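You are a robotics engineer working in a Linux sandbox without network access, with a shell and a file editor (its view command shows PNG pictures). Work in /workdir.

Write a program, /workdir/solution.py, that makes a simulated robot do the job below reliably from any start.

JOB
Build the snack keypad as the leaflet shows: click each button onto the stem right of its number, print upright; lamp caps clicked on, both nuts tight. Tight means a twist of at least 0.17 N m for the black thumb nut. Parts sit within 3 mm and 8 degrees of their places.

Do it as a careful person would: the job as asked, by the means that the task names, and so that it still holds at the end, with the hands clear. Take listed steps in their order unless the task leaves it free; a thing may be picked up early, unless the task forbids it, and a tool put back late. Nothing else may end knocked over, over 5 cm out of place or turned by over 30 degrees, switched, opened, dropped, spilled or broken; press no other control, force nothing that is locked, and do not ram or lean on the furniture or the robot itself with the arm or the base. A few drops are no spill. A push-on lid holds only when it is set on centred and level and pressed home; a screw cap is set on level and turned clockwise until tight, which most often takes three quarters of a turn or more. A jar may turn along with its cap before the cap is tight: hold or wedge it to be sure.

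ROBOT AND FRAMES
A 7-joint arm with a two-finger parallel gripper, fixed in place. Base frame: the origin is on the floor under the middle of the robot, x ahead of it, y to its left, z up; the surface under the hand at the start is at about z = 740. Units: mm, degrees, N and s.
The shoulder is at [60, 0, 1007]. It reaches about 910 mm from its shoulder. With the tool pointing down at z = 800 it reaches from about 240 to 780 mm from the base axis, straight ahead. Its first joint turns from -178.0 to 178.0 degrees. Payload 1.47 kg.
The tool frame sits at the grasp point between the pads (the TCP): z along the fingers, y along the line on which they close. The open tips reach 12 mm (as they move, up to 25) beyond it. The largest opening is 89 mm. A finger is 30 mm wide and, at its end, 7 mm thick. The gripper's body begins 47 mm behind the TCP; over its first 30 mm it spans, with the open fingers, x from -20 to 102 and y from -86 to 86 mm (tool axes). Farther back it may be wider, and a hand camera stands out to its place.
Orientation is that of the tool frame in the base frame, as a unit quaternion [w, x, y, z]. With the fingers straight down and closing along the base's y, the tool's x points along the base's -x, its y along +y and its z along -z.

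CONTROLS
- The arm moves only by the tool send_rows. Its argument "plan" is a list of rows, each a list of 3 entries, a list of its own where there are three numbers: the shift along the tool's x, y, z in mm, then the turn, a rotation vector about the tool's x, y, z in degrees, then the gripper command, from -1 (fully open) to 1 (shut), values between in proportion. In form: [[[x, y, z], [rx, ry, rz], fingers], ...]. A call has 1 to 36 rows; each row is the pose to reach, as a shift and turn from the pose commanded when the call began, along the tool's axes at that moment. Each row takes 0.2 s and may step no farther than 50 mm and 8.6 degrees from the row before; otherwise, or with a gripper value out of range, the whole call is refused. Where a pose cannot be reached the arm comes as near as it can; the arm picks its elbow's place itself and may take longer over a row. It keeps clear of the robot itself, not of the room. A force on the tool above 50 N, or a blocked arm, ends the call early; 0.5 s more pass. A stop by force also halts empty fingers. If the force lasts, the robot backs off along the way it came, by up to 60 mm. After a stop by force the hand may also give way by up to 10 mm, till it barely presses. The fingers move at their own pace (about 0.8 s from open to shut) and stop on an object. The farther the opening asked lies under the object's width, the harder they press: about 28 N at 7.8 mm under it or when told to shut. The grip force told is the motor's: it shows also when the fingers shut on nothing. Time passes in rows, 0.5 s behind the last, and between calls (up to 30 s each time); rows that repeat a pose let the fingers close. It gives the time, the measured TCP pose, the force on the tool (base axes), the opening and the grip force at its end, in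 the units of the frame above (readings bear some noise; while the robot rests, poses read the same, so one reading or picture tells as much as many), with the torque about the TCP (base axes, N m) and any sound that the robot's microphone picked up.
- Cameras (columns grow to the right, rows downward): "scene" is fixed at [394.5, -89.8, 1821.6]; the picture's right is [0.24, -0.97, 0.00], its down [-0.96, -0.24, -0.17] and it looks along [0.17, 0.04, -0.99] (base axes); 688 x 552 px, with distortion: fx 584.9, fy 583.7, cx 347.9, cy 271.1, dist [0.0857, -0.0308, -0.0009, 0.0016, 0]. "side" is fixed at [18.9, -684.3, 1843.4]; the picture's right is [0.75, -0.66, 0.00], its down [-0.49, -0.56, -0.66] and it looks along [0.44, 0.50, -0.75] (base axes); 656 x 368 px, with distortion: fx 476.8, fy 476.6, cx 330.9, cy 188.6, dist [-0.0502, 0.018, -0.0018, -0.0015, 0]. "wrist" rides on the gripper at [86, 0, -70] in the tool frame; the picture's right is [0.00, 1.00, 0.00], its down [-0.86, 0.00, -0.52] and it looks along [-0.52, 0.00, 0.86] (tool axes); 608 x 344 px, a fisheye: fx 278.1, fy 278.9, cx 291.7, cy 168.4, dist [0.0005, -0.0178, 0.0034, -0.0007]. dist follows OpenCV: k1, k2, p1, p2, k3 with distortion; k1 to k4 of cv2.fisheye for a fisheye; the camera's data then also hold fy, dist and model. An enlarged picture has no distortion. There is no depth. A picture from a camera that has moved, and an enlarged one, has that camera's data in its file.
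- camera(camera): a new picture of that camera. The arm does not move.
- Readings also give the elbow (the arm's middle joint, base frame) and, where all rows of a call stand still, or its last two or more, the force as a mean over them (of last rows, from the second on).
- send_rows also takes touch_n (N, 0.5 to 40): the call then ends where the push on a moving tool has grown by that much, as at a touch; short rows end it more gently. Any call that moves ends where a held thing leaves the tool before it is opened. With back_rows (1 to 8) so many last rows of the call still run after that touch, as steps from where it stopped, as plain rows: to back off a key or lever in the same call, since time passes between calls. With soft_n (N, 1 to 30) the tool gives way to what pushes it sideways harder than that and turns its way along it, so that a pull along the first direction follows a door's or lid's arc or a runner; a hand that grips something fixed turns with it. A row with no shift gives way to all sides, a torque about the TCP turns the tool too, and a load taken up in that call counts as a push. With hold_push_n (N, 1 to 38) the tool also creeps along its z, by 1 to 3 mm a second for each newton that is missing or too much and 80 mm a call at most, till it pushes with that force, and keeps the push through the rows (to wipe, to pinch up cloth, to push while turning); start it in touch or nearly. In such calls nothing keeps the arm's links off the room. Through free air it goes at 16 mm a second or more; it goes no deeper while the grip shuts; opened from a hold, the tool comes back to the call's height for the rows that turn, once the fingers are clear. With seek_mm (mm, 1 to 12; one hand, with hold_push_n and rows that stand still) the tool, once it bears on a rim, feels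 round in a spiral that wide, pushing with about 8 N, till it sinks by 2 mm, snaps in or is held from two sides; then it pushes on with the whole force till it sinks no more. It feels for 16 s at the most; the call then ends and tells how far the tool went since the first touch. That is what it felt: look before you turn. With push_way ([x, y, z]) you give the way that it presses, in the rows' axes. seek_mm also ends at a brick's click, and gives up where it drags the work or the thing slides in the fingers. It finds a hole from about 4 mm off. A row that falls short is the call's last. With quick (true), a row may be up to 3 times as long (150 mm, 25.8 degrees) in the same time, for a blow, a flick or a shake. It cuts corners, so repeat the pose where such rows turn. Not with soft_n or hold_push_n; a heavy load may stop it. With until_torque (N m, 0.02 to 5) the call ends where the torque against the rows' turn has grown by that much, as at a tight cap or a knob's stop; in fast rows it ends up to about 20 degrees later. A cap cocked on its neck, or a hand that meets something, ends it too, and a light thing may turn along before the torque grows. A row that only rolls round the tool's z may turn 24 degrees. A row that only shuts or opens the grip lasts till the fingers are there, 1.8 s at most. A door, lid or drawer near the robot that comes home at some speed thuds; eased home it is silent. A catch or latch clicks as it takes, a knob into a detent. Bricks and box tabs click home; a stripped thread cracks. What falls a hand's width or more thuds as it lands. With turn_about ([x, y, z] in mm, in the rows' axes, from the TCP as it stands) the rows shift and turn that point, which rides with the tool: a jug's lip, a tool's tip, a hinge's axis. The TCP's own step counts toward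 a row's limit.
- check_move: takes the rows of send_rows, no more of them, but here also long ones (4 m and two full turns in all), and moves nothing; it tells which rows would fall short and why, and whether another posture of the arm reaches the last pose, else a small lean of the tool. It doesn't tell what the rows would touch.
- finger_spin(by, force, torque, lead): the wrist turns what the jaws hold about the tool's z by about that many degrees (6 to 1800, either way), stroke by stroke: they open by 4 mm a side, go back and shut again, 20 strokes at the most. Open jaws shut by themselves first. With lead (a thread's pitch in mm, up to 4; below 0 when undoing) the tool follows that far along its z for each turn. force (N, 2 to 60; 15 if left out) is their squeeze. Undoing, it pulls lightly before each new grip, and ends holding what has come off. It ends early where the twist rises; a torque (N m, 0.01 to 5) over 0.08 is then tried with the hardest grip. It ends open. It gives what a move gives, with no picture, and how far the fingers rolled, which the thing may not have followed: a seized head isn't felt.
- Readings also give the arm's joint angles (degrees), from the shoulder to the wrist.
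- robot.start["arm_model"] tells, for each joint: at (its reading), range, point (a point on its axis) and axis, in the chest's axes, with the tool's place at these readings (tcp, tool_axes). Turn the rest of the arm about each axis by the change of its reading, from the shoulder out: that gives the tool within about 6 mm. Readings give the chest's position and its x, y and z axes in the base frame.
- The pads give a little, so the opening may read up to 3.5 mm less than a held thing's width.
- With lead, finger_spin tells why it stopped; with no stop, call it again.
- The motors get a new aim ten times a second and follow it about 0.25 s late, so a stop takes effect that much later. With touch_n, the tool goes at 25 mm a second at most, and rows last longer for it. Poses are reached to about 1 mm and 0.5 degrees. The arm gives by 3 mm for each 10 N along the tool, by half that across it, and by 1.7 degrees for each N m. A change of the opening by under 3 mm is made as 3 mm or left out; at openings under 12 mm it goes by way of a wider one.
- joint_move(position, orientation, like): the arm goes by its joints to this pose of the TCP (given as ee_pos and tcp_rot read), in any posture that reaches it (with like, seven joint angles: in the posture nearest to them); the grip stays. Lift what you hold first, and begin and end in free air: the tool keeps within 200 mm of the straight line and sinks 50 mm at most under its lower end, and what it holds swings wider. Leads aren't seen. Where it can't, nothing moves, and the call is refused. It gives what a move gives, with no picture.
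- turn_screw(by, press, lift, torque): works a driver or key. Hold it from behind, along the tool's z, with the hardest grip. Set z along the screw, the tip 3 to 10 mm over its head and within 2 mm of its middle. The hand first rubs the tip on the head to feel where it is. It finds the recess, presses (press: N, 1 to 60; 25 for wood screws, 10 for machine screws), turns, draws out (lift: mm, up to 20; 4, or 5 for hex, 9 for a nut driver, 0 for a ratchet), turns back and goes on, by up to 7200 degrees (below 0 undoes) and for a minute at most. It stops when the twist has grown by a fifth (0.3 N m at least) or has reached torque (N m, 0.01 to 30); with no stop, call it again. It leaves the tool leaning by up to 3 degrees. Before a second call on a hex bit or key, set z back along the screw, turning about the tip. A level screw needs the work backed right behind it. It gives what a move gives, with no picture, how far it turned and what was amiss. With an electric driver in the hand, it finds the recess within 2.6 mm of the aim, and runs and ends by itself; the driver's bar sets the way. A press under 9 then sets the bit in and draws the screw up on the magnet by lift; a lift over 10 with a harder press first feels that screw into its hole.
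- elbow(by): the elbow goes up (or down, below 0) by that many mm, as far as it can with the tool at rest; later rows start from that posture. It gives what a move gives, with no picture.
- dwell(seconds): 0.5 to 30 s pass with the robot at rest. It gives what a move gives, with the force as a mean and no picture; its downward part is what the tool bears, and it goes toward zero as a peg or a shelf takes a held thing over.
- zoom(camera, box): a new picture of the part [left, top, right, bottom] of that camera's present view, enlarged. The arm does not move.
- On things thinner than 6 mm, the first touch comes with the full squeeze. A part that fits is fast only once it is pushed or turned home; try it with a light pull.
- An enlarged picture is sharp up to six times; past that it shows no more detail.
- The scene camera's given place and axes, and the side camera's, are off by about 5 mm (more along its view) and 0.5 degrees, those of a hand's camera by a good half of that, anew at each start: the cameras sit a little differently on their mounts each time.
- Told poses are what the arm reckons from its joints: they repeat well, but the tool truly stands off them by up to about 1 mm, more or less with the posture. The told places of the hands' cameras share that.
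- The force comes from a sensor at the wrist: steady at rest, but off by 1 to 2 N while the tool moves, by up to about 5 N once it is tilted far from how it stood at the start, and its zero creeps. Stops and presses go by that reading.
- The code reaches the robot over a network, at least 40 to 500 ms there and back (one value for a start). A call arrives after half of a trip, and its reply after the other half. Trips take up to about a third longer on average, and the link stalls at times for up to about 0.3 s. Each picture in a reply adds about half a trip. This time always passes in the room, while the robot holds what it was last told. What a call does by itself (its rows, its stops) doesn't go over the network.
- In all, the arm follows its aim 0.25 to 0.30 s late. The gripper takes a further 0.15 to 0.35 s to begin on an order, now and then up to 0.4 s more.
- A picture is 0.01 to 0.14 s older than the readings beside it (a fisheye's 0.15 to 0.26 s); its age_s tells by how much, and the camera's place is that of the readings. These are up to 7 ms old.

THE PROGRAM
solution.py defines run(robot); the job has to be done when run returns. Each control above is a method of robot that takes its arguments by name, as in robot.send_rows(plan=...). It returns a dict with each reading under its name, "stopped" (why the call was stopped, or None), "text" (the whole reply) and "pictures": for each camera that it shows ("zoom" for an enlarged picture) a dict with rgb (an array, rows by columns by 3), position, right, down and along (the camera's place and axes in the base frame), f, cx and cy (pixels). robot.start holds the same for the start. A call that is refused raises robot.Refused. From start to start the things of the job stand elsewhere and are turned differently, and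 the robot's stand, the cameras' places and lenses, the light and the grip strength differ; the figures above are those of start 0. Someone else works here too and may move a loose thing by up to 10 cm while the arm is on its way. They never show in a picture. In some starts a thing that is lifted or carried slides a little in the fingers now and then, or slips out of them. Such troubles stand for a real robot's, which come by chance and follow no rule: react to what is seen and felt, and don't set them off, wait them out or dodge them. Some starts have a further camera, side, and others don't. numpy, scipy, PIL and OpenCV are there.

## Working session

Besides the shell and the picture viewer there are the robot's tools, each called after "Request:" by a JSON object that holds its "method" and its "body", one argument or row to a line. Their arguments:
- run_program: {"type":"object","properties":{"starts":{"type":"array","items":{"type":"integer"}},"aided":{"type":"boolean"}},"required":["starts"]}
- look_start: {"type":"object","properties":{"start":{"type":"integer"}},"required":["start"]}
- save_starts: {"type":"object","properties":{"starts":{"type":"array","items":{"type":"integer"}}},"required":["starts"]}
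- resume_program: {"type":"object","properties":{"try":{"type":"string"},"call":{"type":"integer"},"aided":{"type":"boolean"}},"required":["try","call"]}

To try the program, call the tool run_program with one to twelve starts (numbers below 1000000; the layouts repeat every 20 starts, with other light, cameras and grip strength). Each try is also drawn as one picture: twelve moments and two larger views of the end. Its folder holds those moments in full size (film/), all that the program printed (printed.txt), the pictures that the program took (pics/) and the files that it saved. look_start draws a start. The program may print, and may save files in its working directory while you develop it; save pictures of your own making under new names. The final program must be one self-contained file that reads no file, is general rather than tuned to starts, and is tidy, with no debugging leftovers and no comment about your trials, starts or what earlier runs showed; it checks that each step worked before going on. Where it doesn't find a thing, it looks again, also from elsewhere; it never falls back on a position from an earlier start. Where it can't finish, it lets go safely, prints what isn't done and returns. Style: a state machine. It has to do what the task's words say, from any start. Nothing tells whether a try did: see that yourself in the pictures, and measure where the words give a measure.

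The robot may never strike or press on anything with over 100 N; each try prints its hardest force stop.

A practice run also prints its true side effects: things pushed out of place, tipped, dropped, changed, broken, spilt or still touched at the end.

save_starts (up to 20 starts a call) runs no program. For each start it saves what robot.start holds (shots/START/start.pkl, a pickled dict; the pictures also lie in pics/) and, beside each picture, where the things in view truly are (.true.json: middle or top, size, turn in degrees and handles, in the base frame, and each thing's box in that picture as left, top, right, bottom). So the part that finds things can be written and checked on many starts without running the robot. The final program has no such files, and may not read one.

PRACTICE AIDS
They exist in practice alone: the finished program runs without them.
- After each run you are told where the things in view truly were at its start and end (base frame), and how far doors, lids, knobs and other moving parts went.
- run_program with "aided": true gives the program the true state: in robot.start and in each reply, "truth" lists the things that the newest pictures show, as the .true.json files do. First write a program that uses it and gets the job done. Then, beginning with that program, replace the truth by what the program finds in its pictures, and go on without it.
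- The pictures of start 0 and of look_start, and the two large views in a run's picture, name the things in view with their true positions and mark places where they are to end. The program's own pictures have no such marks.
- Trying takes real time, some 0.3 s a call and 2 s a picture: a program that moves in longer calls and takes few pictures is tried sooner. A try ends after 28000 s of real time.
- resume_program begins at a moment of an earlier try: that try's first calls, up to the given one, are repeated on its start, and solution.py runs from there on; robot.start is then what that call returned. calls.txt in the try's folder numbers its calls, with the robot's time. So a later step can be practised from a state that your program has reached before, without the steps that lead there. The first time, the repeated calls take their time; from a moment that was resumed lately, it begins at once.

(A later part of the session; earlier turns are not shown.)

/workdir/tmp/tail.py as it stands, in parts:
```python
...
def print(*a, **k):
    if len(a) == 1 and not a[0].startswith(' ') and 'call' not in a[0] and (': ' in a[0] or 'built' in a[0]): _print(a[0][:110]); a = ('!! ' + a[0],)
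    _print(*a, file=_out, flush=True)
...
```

Request:
{"method": "run_program", "body": {
  "starts": [300,301,302,303,304,305,306,307,308,309,310,311]
}}

```text
start 300: the program ran to its end; ended at 1595 s after 708 calls; force stops 0; side effects: none; picture: runs/030_start300/film.png
truly, at the start (base frame, mm): face plate middle [705.0, 265.0, 772.0], turned -90.0 degrees; number button middle [679.0, -244.0, 757.0], turned -115.0 degrees; number button middle [697.0, -396.0, 757.0], turned 30.0 degrees; number button middle [570.0, -245.0, 757.0], turned -93.0 degrees; number button middle [558.0, -354.0, 757.0], turned 104.0 degrees; number button middle [569.0, -301.0, 757.0], turned -99.0 degrees; number button middle [627.0, -195.0, 757.0], turned -75.0 degrees; number button middle [626.0, -296.0, 757.0], turned -99.0 degrees; number button middle [628.0, -350.0, 757.0], turned -108.0 degrees; number button middle [565.0, -166.0, 757.0], turned 176.0 degrees; number button middle [779.0, -280.0, 757.0], turned 161.0 degrees; number button middle [628.0, -249.0, 757.0], turned -75.0 degrees; number button middle [687.0, -171.0, 757.0], turned 170.0 degrees; cancel button middle [584.0, 122.0, 757.0], turned -117.0 degrees; red lamp cap middle [445.0, 62.0, 747.0], turned 100.0 degrees; green lamp cap middle [600.0, 169.0, 755.0], turned -106.0 degrees
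truly, at the end (base frame, mm): face plate middle [661.0, -20.0, 789.0], turned -90.0 degrees; number button middle [680.0, 37.0, 784.0], turned -92.0 degrees; number button middle [680.0, -1.0, 784.0], turned -90.0 degrees; number button middle [680.0, -39.0, 784.0], turned -89.0 degrees; number button middle [680.0, -77.0, 784.0], turned -90.0 degrees; number button middle [644.0, 37.0, 784.0], turned -91.0 degrees; number button middle [644.0, -1.0, 784.0], turned -91.0 degrees; number button middle [644.0, -39.0, 784.0], turned -91.0 degrees; number button middle [644.0, -77.0, 784.0], turned -90.0 degrees; number button middle [608.0, 37.0, 784.0], turned -90.0 degrees; number button middle [608.0, -1.0, 784.0], turned -91.0 degrees; number button middle [608.0, -39.0, 784.0], turned -89.0 degrees; number button middle [608.0, -77.0, 784.0], turned -89.0 degrees; cancel button middle [715.0, -77.0, 784.0], turned -89.0 degrees; red lamp cap middle [715.0, 46.0, 784.0], turned -110.0 degrees; green lamp cap middle [715.0, 16.0, 784.0], turned 151.0 degrees
The keypad is built.
END [] calls 708 cpu 69 t 1595.0

start 301: the program ran to its end; ended at 1588 s after 743 calls; force stops 0; side effects: none; picture: runs/030_start301/film.png
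truly, at the start (base frame, mm): face plate middle [755.0, 315.0, 772.0], turned -90.0 degrees; number button middle [729.0, -194.0, 757.0], turned -115.0 degrees; number button middle [763.0, -294.0, 757.0], turned 83.0 degrees; number button middle [620.0, -195.0, 757.0], turned -93.0 degrees; number button middle [622.0, -304.0, 757.0], turned -105.0 degrees; number button middle [551.0, -241.0, 751.0], turned 85.0 degrees; number button middle [681.0, -113.0, 757.0], turned 156.0 degrees; number button middle [676.0, -246.0, 757.0], turned -99.0 degrees; number button middle [678.0, -300.0, 757.0], turned -108.0 degrees; number button middle [593.0, -71.0, 757.0], turned 69.0 degrees; number button middle [730.0, -251.0, 757.0], turned -93.0 degrees; number button middle [678.0, -199.0, 757.0], turned -75.0 degrees; number button middle [761.0, -113.0, 757.0], turned 175.0 degrees; cancel button middle [587.0, 293.0, 757.0], turned -125.0 degrees; red lamp cap middle [587.0, 205.0, 755.0], turned 32.0 degrees; green lamp cap middle [611.0, 105.0, 755.0], turned -145.0 degrees
truly, at the end (base frame, mm): face plate middle [710.0, 30.0, 789.0], turned -90.0 degrees; number button middle [730.0, 87.0, 784.0], turned -91.0 degrees; number button middle [730.0, 49.0, 784.0], turned -89.0 degrees; number button middle [730.0, 11.0, 784.0], turned -89.0 degrees; number button middle [730.0, -27.0, 784.0], turned -91.0 degrees; number button middle [694.0, 87.0, 784.0], turned -91.0 degrees; number button middle [694.0, 49.0, 784.0], turned -90.0 degrees; number button middle [694.0, 11.0, 784.0], turned -90.0 degrees; number button middle [694.0, -27.0, 784.0], turned -88.0 degrees; number button middle [658.0, 87.0, 784.0], turned -90.0 degrees; number button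 middle [658.0, 49.0, 784.0], turned -90.0 degrees; number button middle [658.0, 11.0, 784.0], turned -90.0 degrees; number button middle [658.0, -27.0, 784.0], turned -89.0 degrees; cancel button middle [765.0, -27.0, 784.0], turned -90.0 degrees; red lamp cap middle [765.0, 96.0, 784.0], turned 85.0 degrees; green lamp cap middle [765.0, 66.0, 784.0], turned 37.0 degrees
The keypad is built.
END [] calls 743 cpu 73 t 1587.6

start 302: the program ran to its end; ended at 1487 s after 759 calls; force stops 0; side effects: none; picture: runs/030_start302/film.png
truly, at the start (base frame, mm): face plate middle [655.0, 265.0, 772.0], turned -90.0 degrees; number button middle [629.0, -244.0, 757.0], turned -115.0 degrees; number button middle [700.0, -349.0, 757.0], turned -110.0 degrees; number button middle [520.0, -245.0, 757.0], turned -93.0 degrees; number button middle [522.0, -354.0, 757.0], turned -105.0 degrees; number button middle [496.0, -291.0, 757.0], turned 79.0 degrees; number button middle [577.0, -195.0, 757.0], turned -75.0 degrees; number button middle [576.0, -296.0, 757.0], turned -99.0 degrees; number button middle [573.0, -333.0, 757.0], turned 89.0 degrees; number button middle [483.0, -179.0, 757.0], turned 139.0 degrees; number button middle [630.0, -301.0, 757.0], turned -93.0 degrees; number button middle [578.0, -249.0, 757.0], turned -75.0 degrees; number button middle [633.0, -192.0, 757.0], turned -103.0 degrees; cancel button middle [367.0, 169.0, 749.0], turned -80.0 degrees; red lamp cap middle [365.0, 58.0, 747.0], turned 169.0 degrees; green lamp cap middle [444.0, 86.0, 747.0], turned -89.0 degrees
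truly, at the end (base frame, mm): face plate middle [609.0, -20.0, 789.0], turned -90.0 degrees; number button middle [630.0, 37.0, 784.0], turned -91.0 degrees; number button middle [630.0, -1.0, 784.0], turned -89.0 degrees; number button middle [630.0, -39.0, 784.0], turned -89.0 degrees; number button middle [630.0, -77.0, 784.0], turned -90.0 degrees; number button middle [594.0, 37.0, 784.0], turned -91.0 degrees; number button middle [594.0, -1.0, 784.0], turned -91.0 degrees; number button middle [594.0, -39.0, 784.0], turned -91.0 degrees; number button middle [594.0, -77.0, 784.0], turned -89.0 degrees; number button middle [558.0, 37.0, 784.0], turned -90.0 degrees; number button middle [558.0, -1.0, 784.0], turned -91.0 degrees; number button middle [558.0, -39.0, 784.0], turned -90.0 degrees; number button middle [558.0, -77.0, 784.0], turned -90.0 degrees; cancel button middle [665.0, -77.0, 784.0], turned -90.0 degrees; red lamp cap middle [665.0, 46.0, 784.0], turned -60.0 degrees; green lamp cap middle [665.0, 16.0, 784.0], turned -21.0 degrees
8: it slipped out of the fingers
The keypad is built.
END [] calls 759 cpu 72 t 1487.1

start 303: the program ran to its end; ended at 1987 s after 896 calls; force stops 0; side effects: none; picture: runs/030_start303/film.png
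truly, at the start (base frame, mm): face plate middle [655.0, 115.0, 772.0], turned -90.0 degrees; number button middle [629.0, -394.0, 757.0], turned -115.0 degrees; number button middle [685.0, -501.0, 757.0], turned 92.0 degrees; number button middle [453.0, -405.0, 751.0], turned 88.0 degrees; number button middle [453.0, -490.0, 749.0], turned 7.0 degrees; number button middle [519.0, -451.0, 757.0], turned -99.0 degrees; number button middle [577.0, -345.0, 757.0], turned -75.0 degrees; number button middle [576.0, -446.0, 757.0], turned -99.0 degrees; number button middle [578.0, -500.0, 757.0], turned -108.0 degrees; number button middle [503.0, -315.0, 757.0], turned -145.0 degrees; number button middle [630.0, -451.0, 757.0], turned -93.0 degrees; number button middle [578.0, -399.0, 757.0], turned -75.0 degrees; number button middle [630.0, -325.0, 757.0], turned -28.0 degrees; cancel button middle [485.0, 36.0, 757.0], turned 10.0 degrees; red lamp cap middle [532.0, -22.0, 755.0], turned 121.0 degrees; green lamp cap middle [535.0, 35.0, 755.0], turned 74.0 degrees
truly, at the end (base frame, mm): face plate middle [609.0, -169.0, 789.0], turned -90.0 degrees; number button middle [629.0, -112.0, 784.0], turned -91.0 degrees; number button middle [629.0, -150.0, 784.0], turned -89.0 degrees; number button middle [629.0, -188.0, 784.0], turned -91.0 degrees; number button middle [629.0, -226.0, 784.0], turned -91.0 degrees; number button middle [593.0, -113.0, 784.0], turned -89.0 degrees; number button middle [593.0, -151.0, 784.0], turned -90.0 degrees; number button middle [593.0, -189.0, 784.0], turned -91.0 degrees; number button middle [593.0, -227.0, 784.0], turned -89.0 degrees; number button middle [557.0, -113.0, 784.0], turned -91.0 degrees; number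 button middle [557.0, -151.0, 784.0], turned -90.0 degrees; number button middle [557.0, -189.0, 784.0], turned -91.0 degrees; number button middle [557.0, -227.0, 784.0], turned -90.0 degrees; cancel button middle [664.0, -226.0, 784.0], turned -91.0 degrees; red lamp cap middle [664.0, -103.0, 784.0], turned -145.0 degrees; green lamp cap middle [664.0, -133.0, 784.0], turned 9.0 degrees
The keypad is built.
END [] calls 896 cpu 83 t 1987.1

start 304: the program ran to its end; ended at 1552 s after 681 calls; force stops 0; side effects: none; picture: runs/030_start304/film.png
truly, at the start (base frame, mm): face plate middle [655.0, 215.0, 772.0], turned -90.0 degrees; number button middle [629.0, -294.0, 757.0], turned -115.0 degrees; number button middle [660.0, -422.0, 757.0], turned 92.0 degrees; number button middle [520.0, -295.0, 757.0], turned -93.0 degrees; number button middle [522.0, -404.0, 757.0], turned -105.0 degrees; number button middle [519.0, -351.0, 757.0], turned -99.0 degrees; number button middle [577.0, -245.0, 757.0], turned -75.0 degrees; number button middle [576.0, -346.0, 757.0], turned -99.0 degrees; number button middle [578.0, -400.0, 757.0], turned -108.0 degrees; number button middle [440.0, -177.0, 749.0], turned -170.0 degrees; number button middle [630.0, -351.0, 757.0], turned -93.0 degrees; number button middle [578.0, -299.0, 757.0], turned -75.0 degrees; number button middle [633.0, -242.0, 757.0], turned -103.0 degrees; cancel button middle [454.0, 93.0, 751.0], turned -92.0 degrees; red lamp cap middle [553.0, 173.0, 755.0], turned 143.0 degrees; green lamp cap middle [557.0, 205.0, 755.0], turned -5.0 degrees
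truly, at the end (base frame, mm): face plate middle [610.0, -69.0, 789.0], turned -90.0 degrees; number button middle [630.0, -13.0, 784.0], turned -91.0 degrees; number button middle [630.0, -51.0, 784.0], turned -90.0 degrees; number button middle [630.0, -89.0, 784.0], turned -89.0 degrees; number button middle [630.0, -127.0, 784.0], turned -91.0 degrees; number button middle [594.0, -13.0, 784.0], turned -91.0 degrees; number button middle [594.0, -51.0, 784.0], turned -90.0 degrees; number button middle [594.0, -89.0, 784.0], turned -91.0 degrees; number button middle [594.0, -127.0, 784.0], turned -89.0 degrees; number button middle [558.0, -13.0, 784.0], turned -91.0 degrees; number button middle [558.0, -51.0, 784.0], turned -90.0 degrees; number button middle [558.0, -89.0, 784.0], turned -91.0 degrees; number button middle [558.0, -127.0, 784.0], turned -90.0 degrees; cancel button middle [665.0, -127.0, 784.0], turned -89.0 degrees; red lamp cap middle [665.0, -4.0, 784.0], turned -62.0 degrees; green lamp cap middle [665.0, -34.0, 784.0], turned 44.0 degrees
The keypad is built.
END [] calls 681 cpu 64 t 1551.8

start 305: the program ran to its end; ended at 1532 s after 717 calls; force stops 0; side effects: none; picture: runs/030_start305/film.png
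truly, at the start (base frame, mm): face plate middle [655.0, 215.0, 772.0], turned -90.0 degrees; number button middle [629.0, -294.0, 757.0], turned -115.0 degrees; number button middle [628.0, -445.0, 757.0], turned -84.0 degrees; number button middle [464.0, -286.0, 753.0], turned 23.0 degrees; number button middle [359.0, -392.0, 749.0], turned 43.0 degrees; number button middle [452.0, -363.0, 751.0], turned -86.0 degrees; number button middle [577.0, -245.0, 757.0], turned -75.0 degrees; number button middle [576.0, -346.0, 757.0], turned -99.0 degrees; number button middle [578.0, -400.0, 757.0], turned -108.0 degrees; number button middle [377.0, -144.0, 749.0], turned 23.0 degrees; number button middle [625.0, -362.0, 757.0], turned 138.0 degrees; number button middle [578.0, -299.0, 757.0], turned -75.0 degrees; number button middle [660.0, -249.0, 757.0], turned 14.0 degrees; cancel button middle [528.0, 82.0, 757.0], turned 28.0 degrees; red lamp cap middle [412.0, 44.0, 747.0], turned 178.0 degrees; green lamp cap middle [404.0, 119.0, 747.0], turned -136.0 degrees
truly, at the end (base frame, mm): face plate middle [610.0, -71.0, 789.0], turned -90.0 degrees; number button middle [630.0, -13.0, 784.0], turned -91.0 degrees; number button middle [630.0, -51.0, 784.0], turned -90.0 degrees; number button middle [630.0, -89.0, 784.0], turned -90.0 degrees; number button middle [630.0, -127.0, 784.0], turned -90.0 degrees; number button middle [594.0, -13.0, 784.0], turned -91.0 degrees; number button middle [594.0, -51.0, 784.0], turned -90.0 degrees; number button middle [594.0, -89.0, 784.0], turned -90.0 degrees; number button middle [594.0, -127.0, 784.0], turned -89.0 degrees; number button middle [558.0, -13.0, 784.0], turned -90.0 degrees; number button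 middle [558.0, -51.0, 784.0], turned -90.0 degrees; number button middle [558.0, -89.0, 784.0], turned -90.0 degrees; number button middle [558.0, -127.0, 784.0], turned -90.0 degrees; cancel button middle [665.0, -127.0, 784.0], turned -90.0 degrees; red lamp cap middle [665.0, -4.0, 784.0], turned 109.0 degrees; green lamp cap middle [665.0, -34.0, 784.0], turned 19.0 degrees
The keypad is built.
END [] calls 717 cpu 66 t 1532.1

start 306: the program ran to its end; ended at 1536 s after 855 calls; force stops 0; side effects: none; picture: runs/030_start306/film.png
truly, at the start (base frame, mm): face plate middle [705.0, 315.0, 772.0], turned -90.0 degrees; number button middle [679.0, -194.0, 757.0], turned -115.0 degrees; number button middle [735.0, -362.0, 757.0], turned 17.0 degrees; number button middle [570.0, -195.0, 757.0], turned -93.0 degrees; number button middle [560.0, -359.0, 757.0], turned -4.0 degrees; number button middle [569.0, -251.0, 757.0], turned -99.0 degrees; number button middle [634.0, -119.0, 757.0], turned -59.0 degrees; number button middle [626.0, -246.0, 757.0], turned -99.0 degrees; number button middle [658.0, -333.0, 757.0], turned 85.0 degrees; number button middle [574.0, -132.0, 757.0], turned 34.0 degrees; number button middle [751.0, -233.0, 757.0], turned -31.0 degrees; number button middle [628.0, -199.0, 757.0], turned -75.0 degrees; number button middle [683.0, -142.0, 757.0], turned -103.0 degrees; cancel button middle [488.0, 244.0, 749.0], turned 162.0 degrees; red lamp cap middle [423.0, 97.0, 747.0], turned -114.0 degrees; green lamp cap middle [504.0, 311.0, 747.0], turned 121.0 degrees
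truly, at the end (base frame, mm): face plate middle [659.0, 30.0, 789.0], turned -90.0 degrees; number button middle [679.0, 88.0, 784.0], turned -92.0 degrees; number button middle [679.0, 50.0, 784.0], turned -90.0 degrees; number button middle [679.0, 12.0, 784.0], turned -89.0 degrees; number button middle [679.0, -26.0, 784.0], turned -90.0 degrees; number button middle [643.0, 87.0, 784.0], turned -89.0 degrees; number button middle [643.0, 49.0, 784.0], turned -90.0 degrees; number button middle [643.0, 11.0, 784.0], turned -90.0 degrees; number button middle [643.0, -27.0, 784.0], turned -90.0 degrees; number button middle [607.0, 87.0, 784.0], turned -90.0 degrees; number button middle [607.0, 49.0, 784.0], turned -91.0 degrees; number button middle [607.0, 11.0, 784.0], turned -91.0 degrees; number button middle [607.0, -27.0, 784.0], turned -90.0 degrees; cancel button middle [714.0, -26.0, 784.0], turned -91.0 degrees; red lamp cap middle [713.0, 97.0, 784.0], turned -109.0 degrees; green lamp cap middle [714.0, 67.0, 784.0], turned 137.0 degrees
10: a part is no longer where it was
right nut: its post is not seen in its place
right nut: its post is not seen in its place
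The keypad is built.
END [] calls 855 cpu 77 t 1536.0

start 307: the program ran to its end; ended at 1726 s after 775 calls; force stops 0; side effects: none; picture: runs/030_start307/film.png
truly, at the start (base frame, mm): face plate middle [655.0, 215.0, 772.0], turned -90.0 degrees; number button middle [648.0, -302.0, 757.0], turned 131.0 degrees; number button middle [632.0, -473.0, 757.0], turned 48.0 degrees; number button middle [454.0, -292.0, 751.0], turned 72.0 degrees; number button middle [358.0, -363.0, 749.0], turned -119.0 degrees; number button middle [519.0, -351.0, 757.0], turned -99.0 degrees; number button middle [577.0, -245.0, 757.0], turned -75.0 degrees; number button middle [576.0, -346.0, 757.0], turned -99.0 degrees; number button middle [611.0, -423.0, 757.0], turned -64.0 degrees; number button middle [449.0, -206.0, 751.0], turned -91.0 degrees; number button middle [630.0, -351.0, 757.0], turned -93.0 degrees; number button middle [578.0, -299.0, 757.0], turned -75.0 degrees; number button middle [684.0, -216.0, 757.0], turned -18.0 degrees; cancel button middle [490.0, 106.0, 757.0], turned -68.0 degrees; red lamp cap middle [488.0, 49.0, 755.0], turned 9.0 degrees; green lamp cap middle [441.0, 209.0, 747.0], turned 166.0 degrees
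truly, at the end (base frame, mm): face plate middle [611.0, -70.0, 789.0], turned -90.0 degrees; number button middle [630.0, -13.0, 784.0], turned -89.0 degrees; number button middle [630.0, -51.0, 784.0], turned -90.0 degrees; number button middle [630.0, -89.0, 784.0], turned -89.0 degrees; number button middle [630.0, -127.0, 784.0], turned -90.0 degrees; number button middle [594.0, -13.0, 784.0], turned -91.0 degrees; number button middle [594.0, -51.0, 784.0], turned -91.0 degrees; number button middle [594.0, -89.0, 784.0], turned -91.0 degrees; number button middle [594.0, -127.0, 784.0], turned -90.0 degrees; number button middle [558.0, -13.0, 784.0], turned -91.0 degrees; number button middle [558.0, -51.0, 784.0], turned -90.0 degrees; number button middle [558.0, -89.0, 784.0], turned -90.0 degrees; number button middle [558.0, -127.0, 784.0], turned -90.0 degrees; cancel button middle [665.0, -127.0, 784.0], turned -91.0 degrees; red lamp cap middle [665.0, -4.0, 784.0], turned -80.0 degrees; green lamp cap middle [665.0, -34.0, 784.0], turned -141.0 degrees
6: it did not go down to its seat
The keypad is built.
END [] calls 775 cpu 70 t 1725.7

start 308: the program ran to its end; ended at 1582 s after 746 calls; force stops 0; side effects: none; picture: runs/030_start308/film.png
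truly, at the start (base frame, mm): face plate middle [655.0, 365.0, 772.0], turned -90.0 degrees; number button middle [631.0, -153.0, 757.0], turned 58.0 degrees; number button middle [651.0, -288.0, 757.0], turned -115.0 degrees; number button middle [520.0, -145.0, 757.0], turned -93.0 degrees; number button middle [430.0, -262.0, 749.0], turned -87.0 degrees; number button middle [488.0, -195.0, 757.0], turned 159.0 degrees; number button middle [577.0, -95.0, 757.0], turned -75.0 degrees; number button middle [576.0, -196.0, 757.0], turned -99.0 degrees; number button middle [580.0, -272.0, 757.0], turned -162.0 degrees; number button middle [511.0, -68.0, 757.0], turned 77.0 degrees; number button middle [657.0, -208.0, 757.0], turned 39.0 degrees; number button middle [578.0, -149.0, 757.0], turned -75.0 degrees; number button middle [706.0, -79.0, 757.0], turned 62.0 degrees; cancel button middle [544.0, 235.0, 757.0], turned 157.0 degrees; red lamp cap middle [458.0, 165.0, 747.0], turned -169.0 degrees; green lamp cap middle [555.0, 364.0, 755.0], turned 32.0 degrees
truly, at the end (base frame, mm): face plate middle [610.0, 80.0, 789.0], turned -90.0 degrees; number button middle [630.0, 137.0, 784.0], turned -91.0 degrees; number button middle [630.0, 99.0, 784.0], turned -90.0 degrees; number button middle [630.0, 61.0, 784.0], turned -89.0 degrees; number button middle [630.0, 23.0, 784.0], turned -90.0 degrees; number button middle [594.0, 137.0, 784.0], turned -91.0 degrees; number button middle [594.0, 99.0, 784.0], turned -90.0 degrees; number button middle [594.0, 61.0, 784.0], turned -90.0 degrees; number button middle [594.0, 23.0, 784.0], turned -89.0 degrees; number button middle [558.0, 137.0, 784.0], turned -91.0 degrees; number button middle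 [558.0, 99.0, 784.0], turned -91.0 degrees; number button middle [558.0, 61.0, 784.0], turned -91.0 degrees; number button middle [558.0, 23.0, 784.0], turned -89.0 degrees; cancel button middle [665.0, 23.0, 784.0], turned -90.0 degrees; red lamp cap middle [665.0, 146.0, 784.0], turned -9.0 degrees; green lamp cap middle [665.0, 116.0, 784.0], turned -65.0 degrees
10: the fingers closed to 0.0 mm instead of 22 mm
The keypad is built.
END [] calls 746 cpu 68 t 1582.2

start 309: the program ran to its end; ended at 1440 s after 707 calls; force stops 0; side effects: none; picture: runs/030_start309/film.png
truly, at the start (base frame, mm): face plate middle [655.0, 215.0, 772.0], turned -90.0 degrees; number button middle [629.0, -294.0, 757.0], turned -115.0 degrees; number button middle [662.0, -402.0, 757.0], turned -44.0 degrees; number button middle [402.0, -176.0, 749.0], turned -104.0 degrees; number button middle [398.0, -381.0, 749.0], turned -134.0 degrees; number button middle [516.0, -327.0, 757.0], turned -7.0 degrees; number button middle [577.0, -245.0, 757.0], turned -75.0 degrees; number button middle [576.0, -346.0, 757.0], turned -99.0 degrees; number button middle [578.0, -400.0, 757.0], turned -108.0 degrees; number button middle [443.0, -180.0, 749.0], turned -84.0 degrees; number button middle [630.0, -351.0, 757.0], turned -93.0 degrees; number button middle [578.0, -299.0, 757.0], turned -75.0 degrees; number button middle [680.0, -233.0, 757.0], turned -24.0 degrees; cancel button middle [525.0, 100.0, 757.0], turned -99.0 degrees; red lamp cap middle [367.0, 144.0, 747.0], turned -159.0 degrees; green lamp cap middle [414.0, 229.0, 747.0], turned -143.0 degrees
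truly, at the end (base frame, mm): face plate middle [610.0, -70.0, 789.0], turned -90.0 degrees; number button middle [630.0, -13.0, 784.0], turned -91.0 degrees; number button middle [630.0, -51.0, 784.0], turned -89.0 degrees; number button middle [630.0, -89.0, 784.0], turned -89.0 degrees; number button middle [630.0, -127.0, 784.0], turned -91.0 degrees; number button middle [594.0, -13.0, 784.0], turned -91.0 degrees; number button middle [594.0, -51.0, 784.0], turned -91.0 degrees; number button middle [594.0, -89.0, 784.0], turned -90.0 degrees; number button middle [594.0, -127.0, 784.0], turned -88.0 degrees; number button middle [558.0, -13.0, 784.0], turned -90.0 degrees; number button middle [558.0, -51.0, 784.0], turned -90.0 degrees; number button middle [558.0, -89.0, 784.0], turned -91.0 degrees; number button middle [558.0, -127.0, 784.0], turned -90.0 degrees; cancel button middle [665.0, -127.0, 784.0], turned -91.0 degrees; red lamp cap middle [665.0, -4.0, 784.0], turned -67.0 degrees; green lamp cap middle [665.0, -34.0, 784.0], turned -155.0 degrees
3: a part is no longer where it was
The keypad is built.
END [] calls 707 cpu 65 t 1440.2

start 310: the program ran to its end; ended at 1706 s after 790 calls; force stops 0; side effects: none; picture: runs/030_start310/film.png
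truly, at the start (base frame, mm): face plate middle [655.0, 215.0, 772.0], turned -90.0 degrees; number button middle [630.0, -305.0, 757.0], turned -28.0 degrees; number button middle [610.0, -464.0, 757.0], turned -130.0 degrees; number button middle [392.0, -278.0, 749.0], turned 9.0 degrees; number button middle [423.0, -362.0, 749.0], turned -27.0 degrees; number button middle [519.0, -351.0, 757.0], turned -99.0 degrees; number button middle [577.0, -245.0, 757.0], turned -75.0 degrees; number button middle [576.0, -346.0, 757.0], turned -99.0 degrees; number button middle [578.0, -400.0, 757.0], turned -108.0 degrees; number button middle [421.0, -158.0, 749.0], turned 70.0 degrees; number button middle [630.0, -351.0, 757.0], turned -93.0 degrees; number button middle [578.0, -299.0, 757.0], turned -75.0 degrees; number button middle [633.0, -242.0, 757.0], turned -103.0 degrees; cancel button middle [525.0, 100.0, 757.0], turned -99.0 degrees; red lamp cap middle [494.0, 208.0, 755.0], turned -106.0 degrees; green lamp cap middle [482.0, 71.0, 755.0], turned -15.0 degrees
truly, at the end (base frame, mm): face plate middle [609.0, -70.0, 789.0], turned -90.0 degrees; number button middle [630.0, -13.0, 784.0], turned -90.0 degrees; number button middle [630.0, -51.0, 784.0], turned -90.0 degrees; number button middle [630.0, -89.0, 784.0], turned -91.0 degrees; number button middle [630.0, -127.0, 784.0], turned -90.0 degrees; number button middle [594.0, -13.0, 784.0], turned -91.0 degrees; number button middle [594.0, -51.0, 784.0], turned -90.0 degrees; number button middle [594.0, -89.0, 784.0], turned -91.0 degrees; number button middle [594.0, -127.0, 784.0], turned -89.0 degrees; number button middle [558.0, -13.0, 784.0], turned -91.0 degrees; number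 button middle [558.0, -51.0, 784.0], turned -90.0 degrees; number button middle [558.0, -89.0, 784.0], turned -91.0 degrees; number button middle [558.0, -127.0, 784.0], turned -90.0 degrees; cancel button middle [665.0, -127.0, 784.0], turned -91.0 degrees; red lamp cap middle [665.0, -4.0, 784.0], turned 79.0 degrees; green lamp cap middle [665.0, -34.0, 784.0], turned -130.0 degrees
10: a move was stopped: stopped in row 4: the held thing left the tool; the commanded pose is now the measured
12: a move was stopped: the held thing left the tool; the commanded pose is now the measured one
The keypad is built.
END [] calls 790 cpu 76 t 1705.6

start 311: the program ran to its end; ended at 1544 s after 757 calls; force stops 0; side effects: none; picture: runs/030_start311/film.png
truly, at the start (base frame, mm): face plate middle [705.0, 265.0, 772.0], turned -90.0 degrees; number button middle [679.0, -244.0, 757.0], turned -115.0 degrees; number button middle [675.0, -424.0, 757.0], turned 156.0 degrees; number button middle [570.0, -245.0, 757.0], turned -93.0 degrees; number button middle [559.0, -435.0, 757.0], turned 65.0 degrees; number button middle [569.0, -301.0, 757.0], turned -99.0 degrees; number button middle [627.0, -195.0, 757.0], turned -75.0 degrees; number button middle [626.0, -296.0, 757.0], turned -99.0 degrees; number button middle [628.0, -350.0, 757.0], turned -108.0 degrees; number button middle [436.0, -135.0, 749.0], turned 108.0 degrees; number button middle [680.0, -301.0, 757.0], turned -93.0 degrees; number button middle [628.0, -249.0, 757.0], turned -75.0 degrees; number button middle [683.0, -192.0, 757.0], turned -103.0 degrees; cancel button middle [436.0, 147.0, 749.0], turned 62.0 degrees; red lamp cap middle [586.0, 127.0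, 755.0], turned -104.0 degrees; green lamp cap middle [544.0, 108.0, 755.0], turned -152.0 degrees
truly, at the end (base frame, mm): face plate middle [660.0, -19.0, 789.0], turned -90.0 degrees; number button middle [680.0, 37.0, 784.0], turned -91.0 degrees; number button middle [680.0, -1.0, 784.0], turned -89.0 degrees; number button middle [680.0, -39.0, 784.0], turned -89.0 degrees; number button middle [680.0, -77.0, 784.0], turned -90.0 degrees; number button middle [644.0, 37.0, 784.0], turned -91.0 degrees; number button middle [644.0, -1.0, 784.0], turned -91.0 degrees; number button middle [644.0, -39.0, 784.0], turned -91.0 degrees; number button middle [644.0, -77.0, 784.0], turned -89.0 degrees; number button middle [608.0, 37.0, 784.0], turned -90.0 degrees; number button middle [608.0, -1.0, 784.0], turned -89.0 degrees; number button middle [608.0, -39.0, 784.0], turned -91.0 degrees; number button middle [608.0, -77.0, 784.0], turned -90.0 degrees; cancel button middle [715.0, -77.0, 784.0], turned -90.0 degrees; red lamp cap middle [715.0, 46.0, 784.0], turned 80.0 degrees; green lamp cap middle [715.0, 16.0, 784.0], turned 151.0 degrees
The keypad is built.
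END [] calls 757 cpu 74 t 1544.1
```

```bash
cd /workdir; mkdir -p keep/src_030; cp src/* keep/src_030/; grep -B14 -A22 "6: it did not" runs/030_start307/dbg.txt | cut -c1-170; echo ======; grep -E "post|!!|refind" runs/030_start306/dbg.txt | cut -c1-120; echo =====; grep -B12 -A3 "!! 1[02]" runs/030_start310/dbg.txt | grep -v "^ *fit\|REPORT\|step_done\|verify" | cut -c1-170
```

```text
   seen [-0.34  0.29  0.  ] m 0.92
   held [-0.5 -0.  23.9] lean179.9 yaw-36 ax170 w 21.6 q [-24.  29.  -1. 102.   1.  49.  -5.]
align [['6']] call 410 t=728
   hold OK [-0.26  0.14 -0.  ] tip 0.4 m 0.77 dyaw -0.9
   post [-0.16 -0.05  0.  ] m 0.70
   release [595.3 -52.9 808.4] lean179.9 yaw-35 ax155 offset [ 0.77 -0.62  0.35]
click [['6']] call 414 t=733
     415 send_rows {'touch_n': 4} [594.6, -51.1, 824.7] F [-0.1, 0.2, -0.4] T [-0.02, -0.02, 0.01] w 21.6   
     416 send_rows {'touch_n': 4} [594.7, -52.4, 820.5] F [-0.1, 0.1, -0.2] T [-0.01, -0.01, 0.01] w 21.6   
     417 send_rows {'touch_n': 4} [594.5, -52.2, 817.6] F [-0.1, 0.1, -0.2] T [-0.03, -0.02, 0.0] w 21.6   
     418 send_rows {'touch_n': 2} [594.0, -51.8, 814.8] F [-0.2, 0.5, -0.2] T [-0.02, 0.0, 0.01] w 21.6 stopped in row 4: the force on the tool changed by as much as was 
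     419 send_rows {'hold_push_n': 4, 'soft_n': 1} [594.2, -51.7, 811.3] F [0.5, 0.8, 3.7] T [-0.02, -0.04, 0.02] w 21.6   
     420 send_rows {'hold_push_n': 4, 'soft_n': 2} [594.0, -51.6, 811.3] F [0.7, 0.7, 3.3] T [0.01, -0.02, 0.01] w 21.6   
     421 send_rows {'hold_push_n': 4, 'soft_n': 2} [593.8, -51.5, 811.3] F [2.0, 0.6, 2.0] T [0.0, -0.08, 0.01] w 21.6   
!! 6: it did not go down to its seat
recover [['6']] call 421 t=753
align [['6']] call 422 t=756
   hold BAD [ 1.64 -1.52 -0.  ] tip 0.6 m 0.61 None
   release [595.3 -52.9 808.4] lean179.9 yaw-35 ax155 offset [ 0.53 -1.2   0.13]
set_down [['6']] call 425 t=758
     430 send_rows {'touch_n': 1.5} [745.9, -151.8, 783.9] F [-0.1, 0.1, 0.2] T [-0.01, -0.03, 0.01] w 21.6 stopped in row 3: the force on the tool changed by as much as 
examine [['6']] call 432 t=771
   locate white button 6 [ 746.5 -153.6  757.8] lean0.0 yaw-24 ax0 [0.92 0.87]
plan [['6']] call 440 t=784
   move white fits [ 746.5 -153.6  781.6] lean180.0 yaw-60 ax-180 -> [594.5 -52.4 808.3] lean180.0 yaw-36 ax-62 cpu 0.3
pick [['6']] call 440 t=784
   seen [-0.32  1.07  0.  ] m 0.90
   held [-0.1  0.  24.1] lean179.5 yaw-36 ax74 w 21.6 q [-12.  59.  -2.  50.   1.  71.  46.]
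align [['6']] call 451 t=808
   hold OK [-0.64  0.45 -0.  ] tip 0.5 m 0.77 dyaw 0.5
   post [-0.25 -0.19 -0.  ] m 0.70
   release [595.1 -52.9 808.6] lean179.5 yaw-37 ax-111 offset [ 0.46 -1.17  0.22]
click [['6']] call 454 t=811
     455 send_rows {'touch_n': 4} [594.2, -51.8, 824.4] F [-0.4, 0.2, -0.4] T [-0.04, -0.06, 0.01] w 21.6   
     456 send_rows {'touch_n': 4} [594.5, -51.5, 821.6] F [-0.3, 0.2, -0.5] T [-0.04, -0.05, 0.01] w 21.6   
     457 send_rows {'touch_n': 4} [594.6, -51.7, 817.4] F [-0.3, 0.0, -0.4] T [0.0, -0.05, 0.01] w 21.6   
     458 send_rows {'touch_n': 2} [594.9, -52.5, 813.2] F [-0.4, 0.4, -0.2] T [-0.03, -0.05, 0.01] w 21.6 stopped in row 5: the force on the tool changed by as much as wa
======
   post [-0.24 -0.02  0.  ] m 0.79
   post [-1.15  1.05  0.  ] m 0.72
   post [1.28 0.19 0.  ] m 0.69
   post [-1.6  -0.34  0.  ] m 0.70
   post [ 0.83 -0.07  0.  ] m 0.67
   post [0.27 0.21 0.  ] m 0.66
   post [0.48 0.06 0.  ] m 0.72
   post [-1.59 -0.44  0.  ] m 0.74
   post [ 0.78 -0.22  0.  ] m 0.73
   post [ 0.5  -0.21  0.  ] m 0.71
   post [0.52 0.13 0.  ] m 0.66
   post [-1.29 -0.42  0.  ] m 0.71
!! 10: a part is no longer where it was
   post [ 0.13 -0.02 -0.  ] m 0.71
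   post [ 0.57 -0.04  0.  ] m 0.72
   post [ 0.31  0.17 -0.  ] m 0.72
   post [-1.66  0.43  0.  ] m 0.70
   post [ 2.78 -0.03  0.  ] m 0.80
!! right nut: its post is not seen in its place
   post [ 2.52  0.06 -0.  ] m 0.79
!! right nut: its post is not seen in its place
refind_board [['right nut']] call 830 t=1349
   fit refind_board mat [-0.69  0.2   0.  ] [-0.    0.   -0.11] score 0.77 None
   post [2.52 0.11 0.  ] m 0.80
!! The keypad is built.
=====
plan [['10']] call 524 t=922
   move yellow fits [ 630.6 -350.2  781.6] lean180.0 yaw-39 ax-150 -> [558.8 -50.2 808.3] lean180.0 yaw-36 ax169 cpu 0.3
pick [['10']] call 524 t=922
   seen [ 0.   -0.28 -0.  ] m 0.93
   held [ 0.5  0.  24. ] lean179.9 yaw-36 ax70 w 21.6 q [-31.  48.  -0.  69.   0.  63.   7.]
align [['10']] call 532 t=938
   hold BAD [ 0.95 -1.46 -0.  ] tip 1.0 m 0.65 None
   release [558.8 -50.2 808.3] lean180.0 yaw-36 ax169 offset [ 0.44  0.89 -0.09]
set_down [['10']] call 535 t=941
     538 send_rows {} [643.1, -308.9, 826.4] F [0.2, -0.4, 0.1] T [0.09, 0.01, 0.0] w 0.0 stopped in row 4: the held thing left the tool; the commanded pose is now the me
!! 10: a move was stopped: stopped in row 4: the held thing left the tool; the commanded pose is now the measured one
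recover [['10']] call 538 t=947
search [['10']] call 540 t=952
   parts [('yellow', 578, -299), ('yellow', 633, -241), ('black', 527, 336), ('black', 772, -226), ('yellow', 643, -306)] plate [656.3 215.1 765.3] lean0.0 yaw-0 ax123 cl
--
     625 send_rows {} [556.8, -88.8, 851.1] F [0.0, 0.1, -0.5] T [0.02, -0.02, -0.01] w 26.3   
plan [['12']] call 626 t=1110
   move yellow fits [ 633.4 -241.3  781.6] lean180.0 yaw-50 ax-136 -> [ 558.4 -126.4  808.3] lean180.0 yaw-36 ax169 cpu 0.2
pick [['12']] call 626 t=1110
   seen [-0.06  0.13 -0.  ] m 0.91
   held [-1.2  0.  24.2] lean179.7 yaw-36 ax-70 w 21.6 q [-22.  38.  -1.  87.   1.  55.  26.]
align [['12']] call 634 t=1126
     635 joint_move {} [615.9, -193.4, 858.2] F [3.9, 0.1, 4.5] T [0.05, 0.35, -0.01] w 0.0 the held thing left the tool; the commanded pose is now the measured one  
!! 12: a move was stopped: the held thing left the tool; the commanded pose is now the measured one
recover [['12']] call 635 t=1127
search [['12']] call 637 t=1131
   parts [('black', 527, 336), ('black', 772, -226), ('yellow', 629, -230)] plate [656.4 215.1 765.3] lean0.0 yaw-0 ax122 clutter [[730.0, 521.0, 810.0, 69.0, 75.0, 5.0, 
```

```bash
cd /workdir && grep -h -o "{'wrist.*" runs/02[3-8]*/dbg.txt runs/030*/dbg.txt | sort -u | sed 's/array//g; s/[a-z{}():,'"'"']//g; s/\[//g; s/\]//g' | python3 -c "
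import sys,numpy as np
a=np.array([l.split() for l in sys.stdin if len(l.split())==4],float); print(len(a),a.min(0),a.max(0),a.std(0))"; grep -h "   calib" runs/02[4-8]*/dbg.txt runs/030*/dbg.txt | awk '{print $NF}' | sort -n | tr '\n' ' '; grep "   calib" runs/030_start306/dbg.txt; awk 'length>120{print FILENAME": "FNR}' src/*.py
```

```text
52 [-0.13 -0.03 -0.07 -0.03] [0.22 0.02 0.08 0.01] [0.05821145 0.01062402 0.03855134 0.00865171]
0.1 0.1 0.1 0.11 0.12 0.12 0.12 0.12 0.12 0.12 0.13 0.13 0.13 0.13 0.13 0.14 0.14 0.14 0.14 0.15 0.17 0.17 0.17 0.17 0.17 0.18 0.18 0.18 0.19 0.2 0.2 0.2 0.21 0.22 0.22 0.23 0.26 0.31 0.32 0.32 0.38 0.45 0.45 0.45 0.46 12.56 12.66 12.71 12.72 16.79 16.91 16.97 17.0 17.01 17.49    calib [ 4.16 -1.94  4.43] [ 0.33 -0.02  0.39] [660.3  30.4 772.2] lean0.0 yaw-0 ax62 0.13
src/50_bench.py: 24
src/60_arm.py: 202
```

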